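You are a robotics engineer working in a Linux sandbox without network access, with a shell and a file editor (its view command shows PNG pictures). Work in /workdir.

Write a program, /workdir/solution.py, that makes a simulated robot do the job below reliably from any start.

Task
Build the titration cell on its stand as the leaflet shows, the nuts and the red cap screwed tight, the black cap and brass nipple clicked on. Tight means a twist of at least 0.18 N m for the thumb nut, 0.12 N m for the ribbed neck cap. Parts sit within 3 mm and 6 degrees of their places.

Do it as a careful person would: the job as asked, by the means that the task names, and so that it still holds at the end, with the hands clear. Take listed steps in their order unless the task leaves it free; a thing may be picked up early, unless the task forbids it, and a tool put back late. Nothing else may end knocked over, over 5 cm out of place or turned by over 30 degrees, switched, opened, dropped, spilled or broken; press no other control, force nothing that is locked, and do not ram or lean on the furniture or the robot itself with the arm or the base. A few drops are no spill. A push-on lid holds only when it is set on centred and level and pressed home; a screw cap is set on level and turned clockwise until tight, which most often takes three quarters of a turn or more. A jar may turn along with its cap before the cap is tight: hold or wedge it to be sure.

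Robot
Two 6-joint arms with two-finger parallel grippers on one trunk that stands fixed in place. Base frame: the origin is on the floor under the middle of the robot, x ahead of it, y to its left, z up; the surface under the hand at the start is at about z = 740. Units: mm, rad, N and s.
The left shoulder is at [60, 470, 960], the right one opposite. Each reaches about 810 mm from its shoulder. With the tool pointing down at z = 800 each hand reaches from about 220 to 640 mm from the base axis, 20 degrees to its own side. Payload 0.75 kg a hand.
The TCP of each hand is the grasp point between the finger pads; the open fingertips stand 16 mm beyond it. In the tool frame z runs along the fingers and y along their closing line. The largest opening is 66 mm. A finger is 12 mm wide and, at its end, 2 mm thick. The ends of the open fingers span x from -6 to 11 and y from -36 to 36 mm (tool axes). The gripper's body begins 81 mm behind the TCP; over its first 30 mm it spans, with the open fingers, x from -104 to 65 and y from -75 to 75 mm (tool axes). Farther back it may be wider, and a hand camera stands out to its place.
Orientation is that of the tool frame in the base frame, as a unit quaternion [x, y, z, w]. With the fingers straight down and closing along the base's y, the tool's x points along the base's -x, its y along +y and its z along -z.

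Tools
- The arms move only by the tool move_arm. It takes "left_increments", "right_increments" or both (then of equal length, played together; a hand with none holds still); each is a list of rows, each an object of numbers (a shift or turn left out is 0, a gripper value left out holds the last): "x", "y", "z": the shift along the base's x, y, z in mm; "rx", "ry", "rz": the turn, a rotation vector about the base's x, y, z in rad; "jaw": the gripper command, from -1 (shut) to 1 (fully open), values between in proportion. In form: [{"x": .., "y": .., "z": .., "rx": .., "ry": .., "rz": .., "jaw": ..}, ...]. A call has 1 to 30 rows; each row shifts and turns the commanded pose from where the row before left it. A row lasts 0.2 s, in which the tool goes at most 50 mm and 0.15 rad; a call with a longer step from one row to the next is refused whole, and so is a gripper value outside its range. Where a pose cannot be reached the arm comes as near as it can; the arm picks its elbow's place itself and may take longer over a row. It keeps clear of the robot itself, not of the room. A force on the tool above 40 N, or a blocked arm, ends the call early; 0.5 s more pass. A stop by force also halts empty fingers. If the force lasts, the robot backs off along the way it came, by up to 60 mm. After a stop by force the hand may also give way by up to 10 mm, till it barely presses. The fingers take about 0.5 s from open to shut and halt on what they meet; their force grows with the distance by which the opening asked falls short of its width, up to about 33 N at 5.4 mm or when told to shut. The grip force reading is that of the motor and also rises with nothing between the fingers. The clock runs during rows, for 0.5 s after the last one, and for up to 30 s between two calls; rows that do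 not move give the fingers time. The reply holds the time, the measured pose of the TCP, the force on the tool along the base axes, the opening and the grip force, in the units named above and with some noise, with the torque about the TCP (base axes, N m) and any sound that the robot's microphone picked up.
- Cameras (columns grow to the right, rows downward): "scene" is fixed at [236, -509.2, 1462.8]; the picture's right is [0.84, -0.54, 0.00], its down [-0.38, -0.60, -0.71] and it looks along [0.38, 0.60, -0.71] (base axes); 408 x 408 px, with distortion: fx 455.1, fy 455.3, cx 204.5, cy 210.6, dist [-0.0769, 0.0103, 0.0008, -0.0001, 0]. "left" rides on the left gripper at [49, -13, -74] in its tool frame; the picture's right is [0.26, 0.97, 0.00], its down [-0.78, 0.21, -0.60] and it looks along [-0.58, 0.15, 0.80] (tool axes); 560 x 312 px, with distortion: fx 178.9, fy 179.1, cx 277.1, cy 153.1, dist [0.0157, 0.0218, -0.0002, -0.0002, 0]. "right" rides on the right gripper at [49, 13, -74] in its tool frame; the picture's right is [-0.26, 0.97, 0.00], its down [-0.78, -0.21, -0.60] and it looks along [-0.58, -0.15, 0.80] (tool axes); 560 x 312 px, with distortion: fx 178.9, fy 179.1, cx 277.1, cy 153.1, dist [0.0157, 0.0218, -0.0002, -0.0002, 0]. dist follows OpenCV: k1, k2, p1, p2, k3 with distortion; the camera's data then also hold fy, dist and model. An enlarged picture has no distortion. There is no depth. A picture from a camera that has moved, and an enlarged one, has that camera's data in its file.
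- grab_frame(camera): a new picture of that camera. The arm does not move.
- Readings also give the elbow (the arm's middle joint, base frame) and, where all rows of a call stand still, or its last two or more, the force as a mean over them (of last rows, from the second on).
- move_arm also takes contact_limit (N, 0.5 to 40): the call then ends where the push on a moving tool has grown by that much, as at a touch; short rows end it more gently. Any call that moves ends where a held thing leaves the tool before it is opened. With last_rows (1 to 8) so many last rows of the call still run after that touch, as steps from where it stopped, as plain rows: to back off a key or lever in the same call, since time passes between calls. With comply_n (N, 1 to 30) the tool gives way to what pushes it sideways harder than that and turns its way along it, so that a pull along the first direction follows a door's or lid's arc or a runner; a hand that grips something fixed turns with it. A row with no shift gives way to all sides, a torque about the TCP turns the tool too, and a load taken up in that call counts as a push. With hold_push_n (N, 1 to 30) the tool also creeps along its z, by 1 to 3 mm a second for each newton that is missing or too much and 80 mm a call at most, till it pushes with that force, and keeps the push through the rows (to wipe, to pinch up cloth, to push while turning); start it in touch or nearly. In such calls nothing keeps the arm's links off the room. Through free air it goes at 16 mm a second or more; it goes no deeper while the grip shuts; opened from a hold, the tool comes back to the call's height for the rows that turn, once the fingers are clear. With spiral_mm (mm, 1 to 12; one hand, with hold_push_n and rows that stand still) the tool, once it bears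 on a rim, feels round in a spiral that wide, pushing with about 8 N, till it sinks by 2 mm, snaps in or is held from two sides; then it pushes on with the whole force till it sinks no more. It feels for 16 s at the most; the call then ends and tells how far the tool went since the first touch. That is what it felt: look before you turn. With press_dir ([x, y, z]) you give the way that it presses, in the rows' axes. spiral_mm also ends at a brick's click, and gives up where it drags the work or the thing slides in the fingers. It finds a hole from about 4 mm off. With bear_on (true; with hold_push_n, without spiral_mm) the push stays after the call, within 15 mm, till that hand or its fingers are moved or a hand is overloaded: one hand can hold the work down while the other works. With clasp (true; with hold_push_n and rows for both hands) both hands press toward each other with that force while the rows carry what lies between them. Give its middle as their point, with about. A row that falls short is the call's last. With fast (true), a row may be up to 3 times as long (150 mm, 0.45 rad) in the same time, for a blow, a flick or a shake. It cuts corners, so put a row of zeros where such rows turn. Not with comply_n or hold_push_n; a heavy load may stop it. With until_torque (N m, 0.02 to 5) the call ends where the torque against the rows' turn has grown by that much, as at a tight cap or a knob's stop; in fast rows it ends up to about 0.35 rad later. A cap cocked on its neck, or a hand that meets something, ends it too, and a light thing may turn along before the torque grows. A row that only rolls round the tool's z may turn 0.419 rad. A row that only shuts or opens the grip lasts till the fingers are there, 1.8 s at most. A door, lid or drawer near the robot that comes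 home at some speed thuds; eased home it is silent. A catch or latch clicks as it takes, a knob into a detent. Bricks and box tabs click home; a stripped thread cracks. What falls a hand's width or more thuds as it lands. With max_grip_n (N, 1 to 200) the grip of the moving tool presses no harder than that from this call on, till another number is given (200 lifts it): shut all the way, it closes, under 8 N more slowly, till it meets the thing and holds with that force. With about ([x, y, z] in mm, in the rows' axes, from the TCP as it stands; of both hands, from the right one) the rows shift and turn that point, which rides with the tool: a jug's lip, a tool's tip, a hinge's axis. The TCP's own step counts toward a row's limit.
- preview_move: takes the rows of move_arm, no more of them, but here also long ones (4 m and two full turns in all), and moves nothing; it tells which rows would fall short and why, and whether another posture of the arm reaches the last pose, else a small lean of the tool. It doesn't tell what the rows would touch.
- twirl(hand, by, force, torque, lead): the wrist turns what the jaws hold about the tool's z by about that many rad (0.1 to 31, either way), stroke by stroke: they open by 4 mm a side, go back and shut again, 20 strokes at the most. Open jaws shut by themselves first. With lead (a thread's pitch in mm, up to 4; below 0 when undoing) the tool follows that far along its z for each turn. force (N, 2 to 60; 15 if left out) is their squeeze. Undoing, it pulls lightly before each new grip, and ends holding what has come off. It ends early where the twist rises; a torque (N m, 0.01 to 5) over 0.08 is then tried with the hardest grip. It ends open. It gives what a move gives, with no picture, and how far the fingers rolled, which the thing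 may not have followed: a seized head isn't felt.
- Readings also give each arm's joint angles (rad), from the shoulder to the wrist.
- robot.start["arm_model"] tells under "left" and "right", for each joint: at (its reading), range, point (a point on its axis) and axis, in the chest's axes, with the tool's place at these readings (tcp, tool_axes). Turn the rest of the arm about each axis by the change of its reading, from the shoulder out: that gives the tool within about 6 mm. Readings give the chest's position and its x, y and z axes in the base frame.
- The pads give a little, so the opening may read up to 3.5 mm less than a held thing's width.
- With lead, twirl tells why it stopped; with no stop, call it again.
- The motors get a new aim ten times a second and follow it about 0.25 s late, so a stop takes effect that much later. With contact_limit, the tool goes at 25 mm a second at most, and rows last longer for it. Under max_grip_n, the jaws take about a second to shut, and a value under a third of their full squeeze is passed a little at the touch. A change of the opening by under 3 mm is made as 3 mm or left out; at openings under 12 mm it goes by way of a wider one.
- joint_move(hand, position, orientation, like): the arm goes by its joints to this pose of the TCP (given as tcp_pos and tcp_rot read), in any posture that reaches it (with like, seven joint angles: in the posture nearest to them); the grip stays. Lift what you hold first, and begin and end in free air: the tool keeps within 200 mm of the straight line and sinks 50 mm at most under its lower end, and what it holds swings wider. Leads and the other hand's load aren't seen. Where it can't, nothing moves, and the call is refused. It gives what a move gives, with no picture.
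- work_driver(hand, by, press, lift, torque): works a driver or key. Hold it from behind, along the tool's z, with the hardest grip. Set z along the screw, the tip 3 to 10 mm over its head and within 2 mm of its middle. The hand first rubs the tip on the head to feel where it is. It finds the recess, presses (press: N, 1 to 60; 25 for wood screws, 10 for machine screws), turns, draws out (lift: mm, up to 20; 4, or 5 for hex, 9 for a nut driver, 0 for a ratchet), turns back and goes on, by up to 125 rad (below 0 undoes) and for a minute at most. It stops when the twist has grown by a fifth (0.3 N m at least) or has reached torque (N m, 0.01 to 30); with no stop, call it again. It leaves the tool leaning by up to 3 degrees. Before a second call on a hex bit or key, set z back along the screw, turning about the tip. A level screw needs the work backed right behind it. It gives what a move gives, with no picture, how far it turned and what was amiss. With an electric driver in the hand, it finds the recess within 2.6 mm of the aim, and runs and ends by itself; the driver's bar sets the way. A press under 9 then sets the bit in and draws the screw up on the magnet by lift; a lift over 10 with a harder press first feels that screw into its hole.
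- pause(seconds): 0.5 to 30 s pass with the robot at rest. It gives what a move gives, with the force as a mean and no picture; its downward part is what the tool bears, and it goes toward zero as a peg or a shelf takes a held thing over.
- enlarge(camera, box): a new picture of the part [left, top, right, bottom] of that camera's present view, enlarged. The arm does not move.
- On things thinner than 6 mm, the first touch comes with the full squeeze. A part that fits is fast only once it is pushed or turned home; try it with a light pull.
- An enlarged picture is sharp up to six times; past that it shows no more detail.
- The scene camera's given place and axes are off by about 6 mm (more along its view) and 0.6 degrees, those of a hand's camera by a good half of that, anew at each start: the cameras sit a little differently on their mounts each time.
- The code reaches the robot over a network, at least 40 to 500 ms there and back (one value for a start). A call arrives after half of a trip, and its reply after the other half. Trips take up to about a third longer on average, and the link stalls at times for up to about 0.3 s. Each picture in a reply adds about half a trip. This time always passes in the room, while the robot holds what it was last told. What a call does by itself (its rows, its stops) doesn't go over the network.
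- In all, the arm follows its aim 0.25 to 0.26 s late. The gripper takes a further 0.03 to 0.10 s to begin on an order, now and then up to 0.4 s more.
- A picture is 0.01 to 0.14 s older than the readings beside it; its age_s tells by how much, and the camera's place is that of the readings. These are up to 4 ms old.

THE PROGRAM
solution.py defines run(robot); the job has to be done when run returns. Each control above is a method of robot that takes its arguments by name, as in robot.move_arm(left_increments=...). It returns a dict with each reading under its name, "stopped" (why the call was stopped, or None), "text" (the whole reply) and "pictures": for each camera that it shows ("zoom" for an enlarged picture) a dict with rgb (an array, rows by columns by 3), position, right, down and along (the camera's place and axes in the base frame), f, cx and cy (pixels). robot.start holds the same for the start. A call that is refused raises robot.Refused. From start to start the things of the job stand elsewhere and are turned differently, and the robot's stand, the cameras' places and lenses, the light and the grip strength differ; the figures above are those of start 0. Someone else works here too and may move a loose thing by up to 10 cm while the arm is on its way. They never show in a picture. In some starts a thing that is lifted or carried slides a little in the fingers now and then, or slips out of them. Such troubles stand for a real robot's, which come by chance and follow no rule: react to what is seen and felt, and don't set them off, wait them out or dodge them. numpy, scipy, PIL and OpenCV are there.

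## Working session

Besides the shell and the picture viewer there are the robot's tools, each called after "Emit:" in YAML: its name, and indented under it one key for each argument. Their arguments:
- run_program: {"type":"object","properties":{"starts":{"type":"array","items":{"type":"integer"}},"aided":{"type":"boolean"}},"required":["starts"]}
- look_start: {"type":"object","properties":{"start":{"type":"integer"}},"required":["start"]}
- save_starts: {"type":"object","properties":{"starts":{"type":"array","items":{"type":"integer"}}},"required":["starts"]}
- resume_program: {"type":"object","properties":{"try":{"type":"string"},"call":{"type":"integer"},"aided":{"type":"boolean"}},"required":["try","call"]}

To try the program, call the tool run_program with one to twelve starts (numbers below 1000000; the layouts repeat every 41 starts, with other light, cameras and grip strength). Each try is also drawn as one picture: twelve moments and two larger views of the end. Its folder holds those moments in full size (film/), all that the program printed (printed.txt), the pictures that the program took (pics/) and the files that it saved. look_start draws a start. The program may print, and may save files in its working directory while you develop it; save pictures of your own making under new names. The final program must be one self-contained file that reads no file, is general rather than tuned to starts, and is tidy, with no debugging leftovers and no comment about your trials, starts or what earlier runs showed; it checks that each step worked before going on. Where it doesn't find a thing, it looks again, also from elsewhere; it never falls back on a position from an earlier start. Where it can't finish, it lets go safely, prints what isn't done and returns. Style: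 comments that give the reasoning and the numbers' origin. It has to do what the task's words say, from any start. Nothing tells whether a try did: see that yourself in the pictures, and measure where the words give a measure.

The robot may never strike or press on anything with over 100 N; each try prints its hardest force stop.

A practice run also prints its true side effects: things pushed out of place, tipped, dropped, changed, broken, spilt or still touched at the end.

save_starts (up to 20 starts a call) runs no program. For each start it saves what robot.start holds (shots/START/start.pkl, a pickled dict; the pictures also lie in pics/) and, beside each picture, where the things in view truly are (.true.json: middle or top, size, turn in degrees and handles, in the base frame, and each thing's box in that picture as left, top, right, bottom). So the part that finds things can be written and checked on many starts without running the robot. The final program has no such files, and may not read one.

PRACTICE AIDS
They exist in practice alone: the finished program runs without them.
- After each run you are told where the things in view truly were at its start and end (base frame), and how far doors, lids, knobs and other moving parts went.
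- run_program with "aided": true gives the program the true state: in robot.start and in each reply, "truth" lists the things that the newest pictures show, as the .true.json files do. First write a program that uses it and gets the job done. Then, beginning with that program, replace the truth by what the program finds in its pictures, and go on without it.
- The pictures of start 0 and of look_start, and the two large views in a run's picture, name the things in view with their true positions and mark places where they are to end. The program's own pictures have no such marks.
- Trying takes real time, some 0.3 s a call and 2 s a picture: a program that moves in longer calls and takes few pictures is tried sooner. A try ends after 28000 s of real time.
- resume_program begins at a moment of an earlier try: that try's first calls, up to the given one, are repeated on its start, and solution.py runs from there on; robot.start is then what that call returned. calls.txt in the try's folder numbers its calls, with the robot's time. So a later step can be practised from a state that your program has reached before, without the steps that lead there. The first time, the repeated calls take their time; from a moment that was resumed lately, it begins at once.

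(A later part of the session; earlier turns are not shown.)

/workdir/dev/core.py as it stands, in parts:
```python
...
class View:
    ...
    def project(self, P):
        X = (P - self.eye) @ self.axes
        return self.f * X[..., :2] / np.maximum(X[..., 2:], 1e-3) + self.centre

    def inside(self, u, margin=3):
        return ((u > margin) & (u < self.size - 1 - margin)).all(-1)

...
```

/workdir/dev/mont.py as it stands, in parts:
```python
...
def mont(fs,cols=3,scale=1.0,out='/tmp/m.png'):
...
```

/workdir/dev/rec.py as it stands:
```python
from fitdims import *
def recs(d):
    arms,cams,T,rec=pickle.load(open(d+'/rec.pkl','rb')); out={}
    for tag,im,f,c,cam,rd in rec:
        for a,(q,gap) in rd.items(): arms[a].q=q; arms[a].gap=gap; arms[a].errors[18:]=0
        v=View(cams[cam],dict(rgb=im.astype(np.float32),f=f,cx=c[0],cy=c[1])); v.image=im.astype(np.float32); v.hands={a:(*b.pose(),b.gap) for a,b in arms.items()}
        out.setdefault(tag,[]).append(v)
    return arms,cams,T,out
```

View /tmp/m.png

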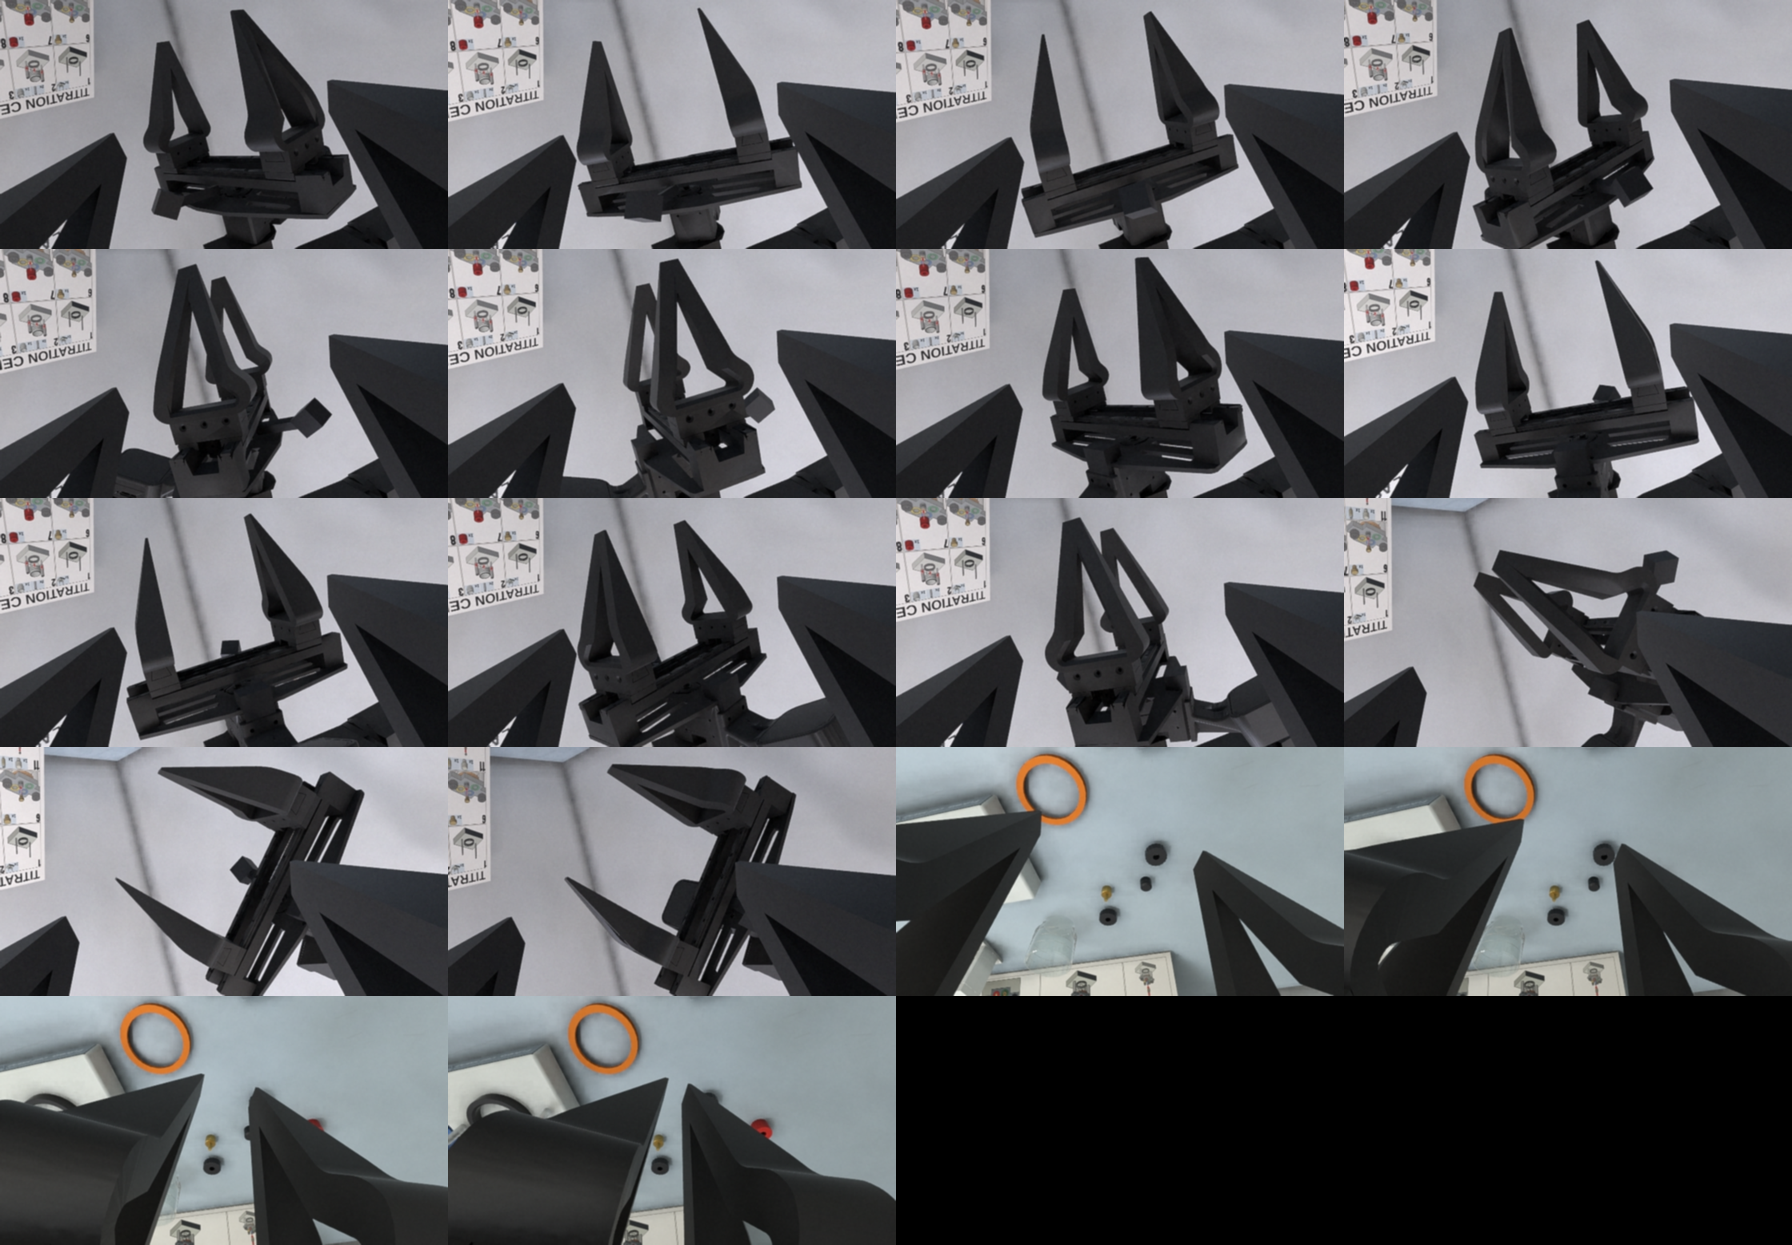

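```bash
cd /workdir; cat > /tmp/g.py <<'E'
import sys; sys.path.insert(0,'/workdir/dev')
from rec import *
arms,cams,T,V=recs('runs/018_start0')
def carve(xs,ys,zs):
    G=np.stack(np.meshgrid(xs,ys,zs,indexing='ij'),-1).reshape(-1,3).astype(np.float32); out=np.zeros(len(G),np.uint8)
    for v in V['hand']:
        p,R,_=v.hands['left']; u=v.project(G@R.T+p); ok=v.inside(u,0); k=np.round(u[ok]).astype(int); out[ok]+=v.image.max(2)[k[:,1],k[:,0]]>110
    return (out<=0).reshape(len(xs),len(ys),len(zs))
xs,ys,zs=np.arange(-40,70,.5),np.arange(25,70,.5),np.arange(-80,22,1.)
for sg in (1,-1):
    M=carve(xs,sg*ys,zs)
    for z in (17,16,15,13,10,5,0,-5,-10,-20,-30,-40,-45,-50,-55,-60,-65,-70,-75):
        m=M[:,:,np.argmin(abs(zs-z))]
        if m.any(): print('(%d: x %.1f..%.1f y %.1f..%.1f)'%(z,xs[m.any(1)][0],xs[m.any(1)][-1],ys[m.any(0)][0],ys[m.any(0)][-1]),end=' ')
    print()
xs,ys,zs=np.arange(-110,80,1.),np.arange(-95,95,1.),np.arange(-135,22,1.)
M=carve(xs,ys,zs); ims=[]
for im,a,b in ((M.sum(1).T,xs,zs),(M.sum(0).T,ys,zs),(M[:,:,(zs>-105)&(zs<-60)].sum(2).T,xs,ys)):
    im=cv2.resize(np.where(im>0,170-np.minimum(im*3,150),255).astype(np.uint8),None,fx=3,fy=3,interpolation=cv2.INTER_NEAREST); im=np.dstack([im]*3)
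    for i,x in enumerate(a):
        if x%20==0: im[:,3*i+1]=(255,0,0) if x==0 else (0,160,255)
    for i,x in enumerate(b):
        if x%20==0: im[3*i+1]=(255,0,0) if x==0 else (0,160,255)
    ims.append(im)
mont(ims,3)
E
python3 /tmp/g.py
```

```text
(16: x -1.0..7.5 y 33.0..34.0) (15: x -1.5..8.0 y 33.0..34.5) (13: x -2.5..8.5 y 33.0..35.5) (10: x -3.5..9.5 y 33.5..36.5) (5: x -6.0..10.5 y 34.0..39.0) (0: x -8.0..11.5 y 34.5..41.0) (-5: x -10.5..13.0 y 35.0..43.5) (-10: x -12.5..14.0 y 35.0..45.5) (-20: x -16.0..17.0 y 36.5..50.0) (-30: x -20.0..19.0 y 37.5..54.5) (-40: x -24.0..23.0 y 38.5..57.0) (-45: x -26.0..26.5 y 39.0..57.5) (-50: x -26.0..27.5 y 39.5..58.5) (-55: x -25.0..24.0 y 39.5..59.0) (-60: x -20.5..19.5 y 40.0..59.0) (-65: x -19.0..20.0 y 38.5..60.0) (-70: x -19.0..19.0 y 25.0..69.5) (-75: x -19.5..18.5 y 25.0..69.5) 
(16: x 1.5..6.5 y 33.0..33.5) (15: x -2.0..8.5 y 32.5..34.5) (13: x -2.5..8.5 y 32.5..35.5) (10: x -4.0..9.5 y 33.0..37.0) (5: x -6.0..10.5 y 33.5..39.0) (0: x -7.5..12.5 y 34.0..41.5) (-5: x -10.0..13.5 y 34.0..44.0) (-10: x -12.0..15.0 y 34.5..46.5) (-20: x -16.0..16.5 y 35.5..51.0) (-30: x -20.0..19.0 y 36.0..55.0) (-40: x -25.0..22.5 y 37.0..57.5) (-45: x -27.0..26.5 y 37.5..57.5) (-50: x -28.0..30.0 y 38.5..58.5) (-55: x -24.5..27.5 y 39.0..59.0) (-60: x -21.0..22.5 y 38.0..59.0) (-65: x -20.5..22.0 y 39.0..60.0) (-70: x -21.5..22.0 y 25.0..69.5) (-75: x -21.5..23.0 y 25.0..69.5) 
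```

View /tmp/m.png

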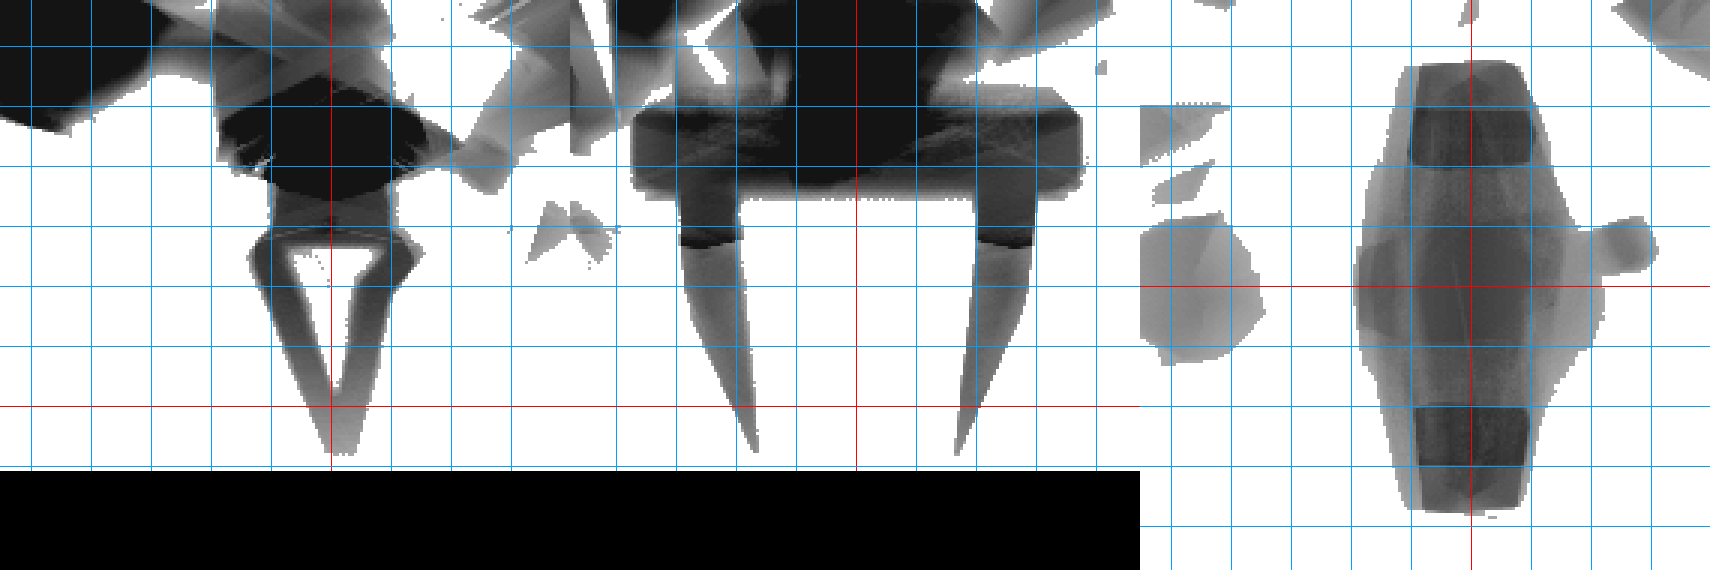

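```bash
cd /workdir; cat > /tmp/g.py <<'E'
import sys; sys.path.insert(0,'/workdir/dev')
from rec import *
arms,cams,T,V=recs('runs/018_start0')
mont([v.image.astype(np.uint8)[::-1,::-1] for k in ('red','nipple','cup','neck','rack','bead') for v in V[k]],3,1)
E
python3 /tmp/g.py
```

```text
(no output)
```

View /tmp/m.png

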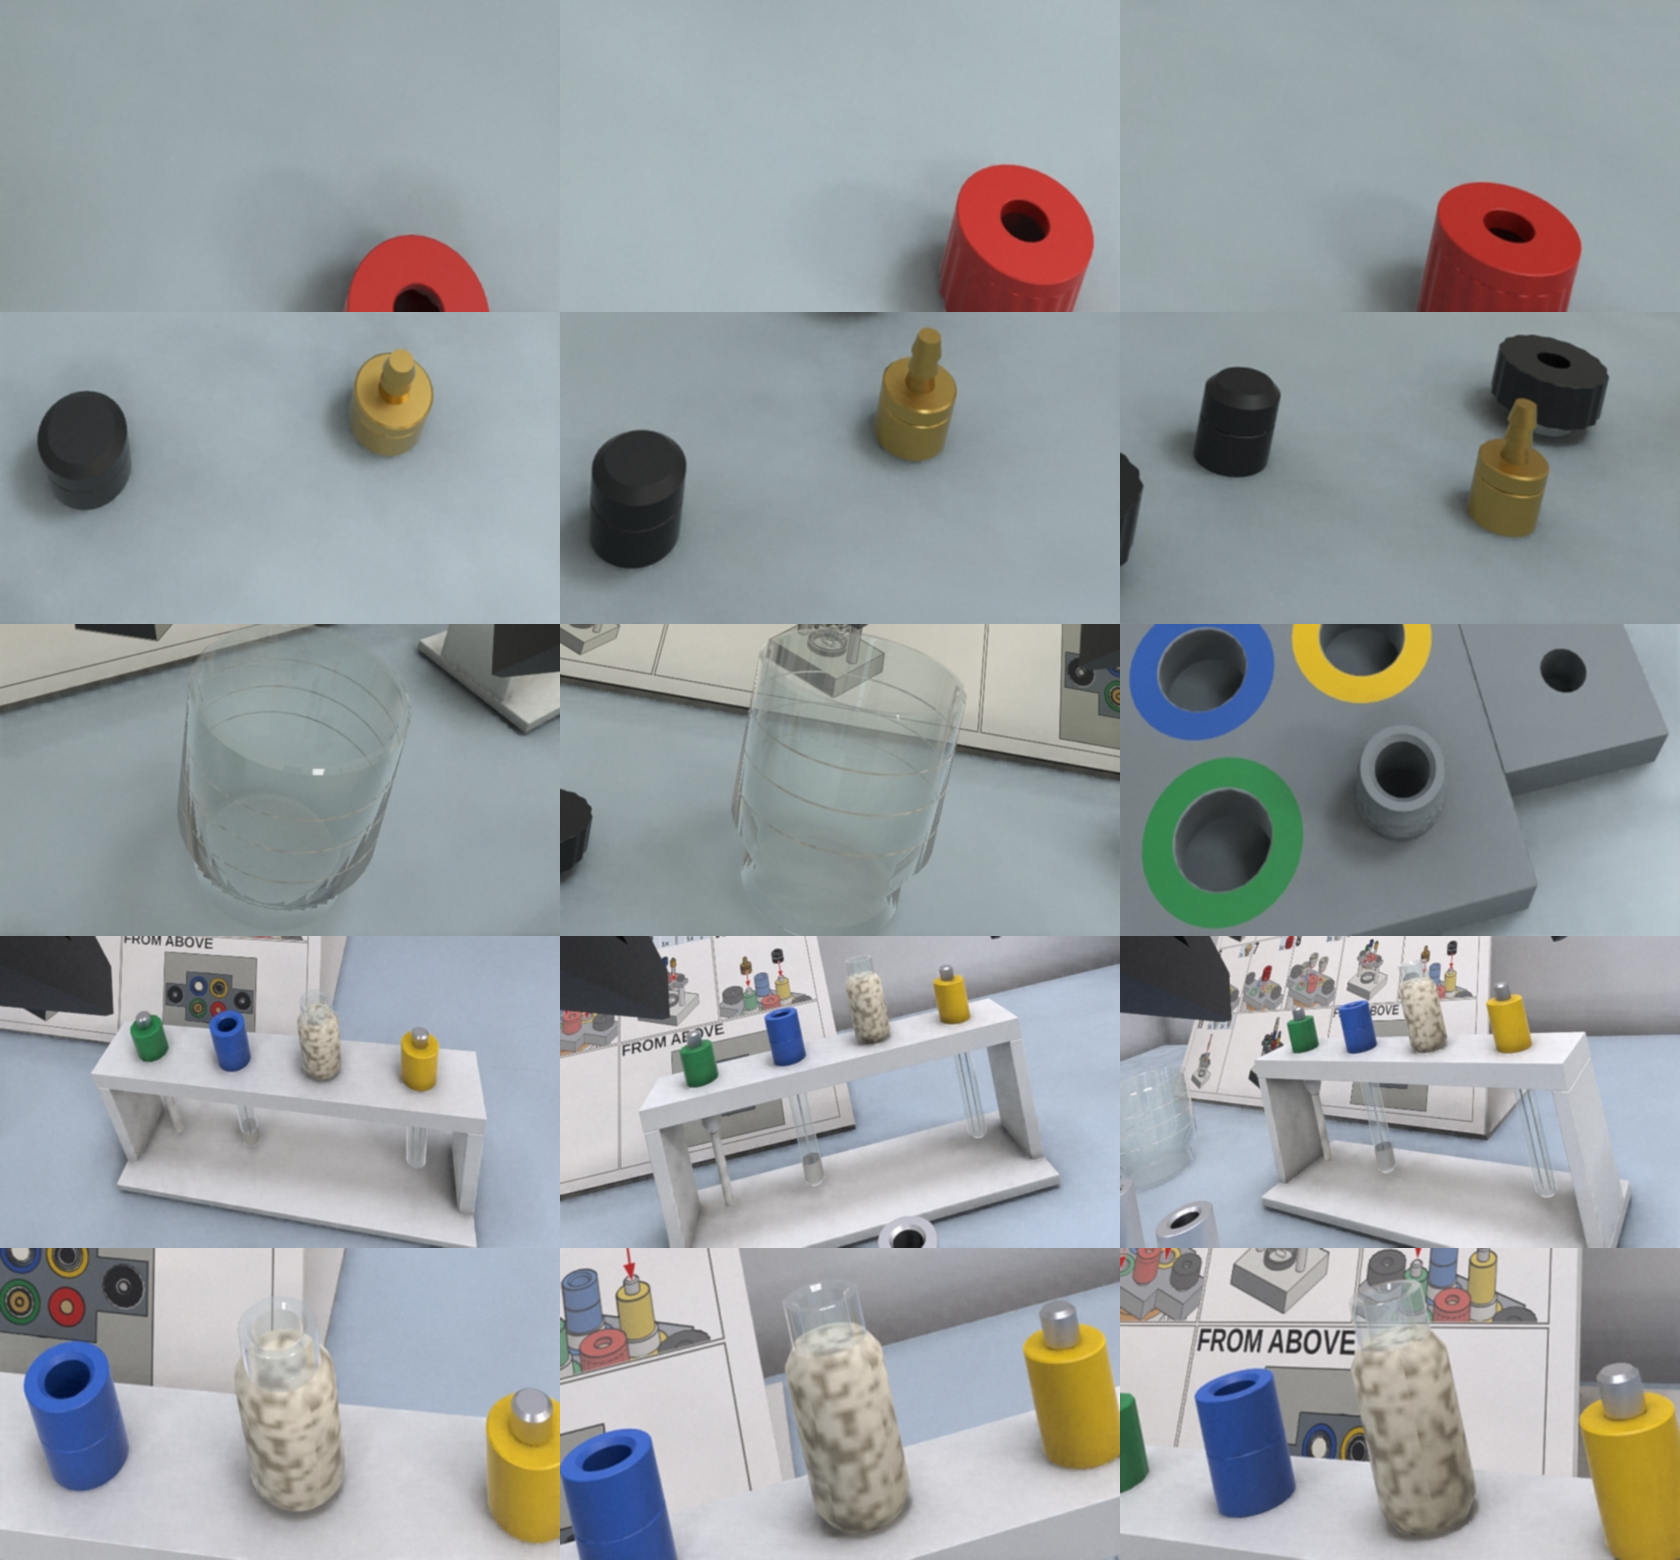

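```bash
cd /workdir; ls; ls src dev runs; wc -l src/*.py dev/*.py; cat src/10_geometry.py
```

```text
dev
pics
runs
shots
solution.py
src
start0
dev:
__pycache__
build.py
core.py
dims.py
fitdims.py
kin.py
live.py
mont.py
off.py
parts.py
rec.py
sv.py
vis.py

runs:
002_start0
003_start0
004_start0
004_start1
005_start1
006_start1
007_start1
008_start1
009_start0
010_start0
011_start0
012_start0
012_start1
012_start2
012_start3
013_start0
013_start2
014_start0
015_start0
016_start0
017_start0
018_start0

src:
10_geometry.py
20_parts.py
30_belief.py
40_arm.py
50_vision.py
   197 src/10_geometry.py
    27 src/20_parts.py
   132 src/30_belief.py
   216 src/40_arm.py
   232 src/50_vision.py
     6 dev/build.py
   804 dev/core.py
    43 dev/dims.py
    38 dev/fitdims.py
   125 dev/kin.py
    23 dev/live.py
    19 dev/mont.py
    43 dev/off.py
    28 dev/parts.py
     8 dev/rec.py
    33 dev/sv.py
   191 dev/vis.py
  2165 total
import itertools

import cv2
import numpy as np
from scipy.spatial import ConvexHull
from scipy.spatial.transform import Rotation

EX, EY, EZ = np.eye(3)
DEG = np.pi / 180


class Trouble(Exception):
    """A step cannot be done; the text says what is amiss."""


# ----------------------------------------------------------------------------
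# Geometry. Lengths are in mm and angles in rad; a pose is a pair (p, R).
# ----------------------------------------------------------------------------

def norm(v):
    return np.linalg.norm(v, axis=-1)


def unit(v):
    v = np.asarray(v, float)
    return v / np.maximum(norm(v), 1e-12)[..., None]


def wrap(angle):
    return (angle + np.pi) % (2 * np.pi) - np.pi


def turn(w):
    """The rotation matrix of a rotation vector."""
    return cv2.Rodrigues(np.asarray(w, float))[0]


def rotvec(R):
    return Rotation.from_matrix(R).as_rotvec()


def ry(angle):
    c, s = np.cos(angle), np.sin(angle)
    return np.array([[c, 0, s], [0, 1, 0], [-s, 0, c]])


def rz(angle):
    c, s = np.cos(angle), np.sin(angle)
    return np.array([[c, -s, 0], [s, c, 0], [0, 0, 1]])


def bearing(v):
    return np.arctan2(v[1], v[0])


def swing(a, b):
    """The shortest rotation that takes the direction a to the direction b."""
    axis = np.cross(a, b)
    return turn(unit(axis) * np.arctan2(norm(axis), np.dot(a, b)))


def lean(R):
    """The angle between a frame's z and its parent's."""
    return np.arccos(np.clip(R[2, 2], -1, 1))


def tool(azimuth, tilt, roll=0.0):
    """A hand pointing down, its fingers then swung out by tilt toward azimuth."""
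    return rz(azimuth) @ ry(np.pi - tilt) @ rz(roll)


def twist_map(p, R, about):
    """Takes a small shift and turn of the point p, in the axes R, to the
    shift of the point `about` and the turn, in the base's axes."""
    return np.block([[R, np.cross(R.T, about - p).T], [np.zeros((3, 3)), R]])


class Lathe:
    """A solid of revolution about z: a closed profile of (radius, height),
    running outward along the bottom, up the outside and back over the top.

    glass: hides nothing.  plain: corners that leave no line in a picture.
    lines: further circles that do.  drawn=False: only blocks views and moves.
    """

    def __init__(self, profile, at=(0, 0, 0), glass=False, plain=(), lines=(), drawn=True):
        self.profile, self.at = np.array(profile, float), np.array(at, float)
        self.glass, self.plain, self.lines, self.drawn = glass, plain, lines, drawn
        self.sides = np.roll(self.profile, -1, 0) - self.profile
        self.radius = self.profile[:, 0].max()
        self.corners = self.at + list(itertools.product(
            (-self.radius, self.radius), (-self.radius, self.radius),
            (self.profile[:, 1].min(), self.profile[:, 1].max())))

    def edges(self, eye, step):
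        """Points, tangents and outward normals of its circles and its outline."""
        def ring(r, z, normal, a):
            c, s = np.cos(a), np.sin(a)
            return (np.stack([r * c, r * s, z + 0 * a], 1), np.stack([-s, c, 0 * a], 1),
                    np.stack([normal[0] * c, normal[0] * s, normal[1] + 0 * a], 1))

        def around(r):
            count = max(12, int(2 * np.pi * r / step))
            return (np.arange(count) + 0.5) * 2 * np.pi / count

        eye = eye - self.at
        normals = unit(self.sides[:, ::-1] * [1, -1])
        found = [ring(r, z, (0.7, 0.7), around(r)) for r, z in self.lines]
        for i, ((r, z), side, normal) in enumerate(zip(self.profile, self.sides, normals)):
            if r > 0 and i not in self.plain:
                found.append(ring(r, z, unit(normal + normals[i - 1]), around(r)))
            # The outline of a cone is the two lines where a ray just grazes it.
            if side[1] > 0.5 * step:
                cos = (r - normal[1] * (eye[2] - z) / normal[0]) / max(norm(eye[:2]), 1e-6)
                count = max(1, int(norm(side) / step))
                k = (np.arange(count) + 0.5) / count
                for sign in (1, -1) if abs(cos) < 1 else ():
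                    a = np.full(count, bearing(eye) + sign * np.arccos(cos))
                    P, _, N = ring(r + k * side[0], z + k * side[1], normal, a)
                    found.append((P, ring(0, 0, unit(side), a)[2], N))
        P, T, N = (np.vstack(a) for a in zip(*found))
        return P + self.at, T, N

    def hides(self, eye, P):
        """Which of the sight lines from the eye to the points it cuts."""
        hidden = np.zeros(len(P), bool)
        o, d = eye - self.at, P - eye
        dd, od, oo = (d[:, :2] ** 2).sum(1) + 1e-9, d[:, :2] @ o[:2], o[:2] @ o[:2]
        near = np.flatnonzero(oo - od * od / dd < self.radius ** 2)
        if self.glass or not len(near):
            return hidden
        dd, od, dz = dd[near], od[near], d[near, 2] + 1e-9
        for (r0, z0), (r1, z1) in zip(self.profile, self.profile + self.sides):
            if abs(z1 - z0) < 1e-6:
                t = (z0 - o[2]) / dz
                rr = oo + 2 * t * od + t * t * dd
                hidden[near] |= (t > 0) & (t < 1) & ((rr - r0 * r0) * (rr - r1 * r1) < 0)
            elif r0 + r1 > 0:
                k = (r1 - r0) / (z1 - z0)
                m = r0 + k * (o[2] - z0)
                a, b = dd - (k * dz) ** 2 + 1e-12, od - m * k * dz
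                square = b * b - a * (oo - m * m)
                for sign in (1, -1):
                    t = (sign * np.sqrt(np.maximum(square, 0)) - b) / a
                    z = o[2] + t * dz
                    hidden[near] |= (square > 0) & (t > 0) & (t < 1) & ((z - z0) * (z - z1) < 0)
        return hidden

    def distance(self, P):
        """From the points to its surface; below zero inside."""
        d = (np.c_[norm((P - self.at)[:, :2]), P[:, 2] - self.at[2]])[:, None] - self.profile
        t = np.clip((d * self.sides).sum(2) / ((self.sides ** 2).sum(1) + 1e-9), 0, 1)
        level = d[..., 1] / (self.sides[:, 1] + 1e-9)
        crossed = (level >= 0) & (level < 1) & (d[..., 0] < level * self.sides[:, 0])
        return norm(d - t[..., None] * self.sides).min(1) * np.where(crossed.sum(1) % 2, -1, 1)


class Hull:
    """The convex solid spanned by some corners. It blocks views and moves."""
    drawn = False

    def __init__(self, corners):
        self.corners = np.array(corners, float)
        self.mesh = ConvexHull(self.corners)
        self.planes = np.unique(self.mesh.equations.round(6), axis=0)

    def hides(self, eye, P):
        rate = (P - eye) @ self.planes[:, :3].T + 1e-9
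        t = -(self.planes[:, :3] @ eye + self.planes[:, 3]) / rate
        enter = np.where(rate < 0, t, 0).max(1)
        return np.maximum(enter, 0) < np.where(rate > 0, t, 1).min(1).clip(max=1)

    def distance(self, P):
        return (P @ self.planes[:, :3].T + self.planes[:, 3]).max(1)


class Block(Hull):
    """A box between two corners, whose twelve edges show in pictures."""

    def __init__(self, low, high, drawn=True):
        super().__init__(list(itertools.product(*zip(low, high))))
        self.middle, self.half = np.add(high, low) / 2, np.subtract(high, low) / 2
        self.drawn = drawn

    def edges(self, eye, step):
        found, axes = [], np.eye(3)
        for a, s1, s2 in itertools.product(range(3), (1, -1), (1, -1)):
            count = max(1, int(2 * self.half[a] / step))
            k = (2 * np.arange(count)[:, None] + 1) / count - 1
            side = s1 * axes[a - 1] + s2 * axes[a - 2]
            found.append((self.middle + (side + k * axes[a]) * self.half,
                          axes[a] + 0 * k, 0.7 * side + 0 * k))
        return tuple(np.vstack(a) for a in zip(*found))

    def distance(self, P):
        out = abs(P - self.middle) - self.half
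        return norm(np.maximum(out, 0)) + np.minimum(out.max(1), 0)
```

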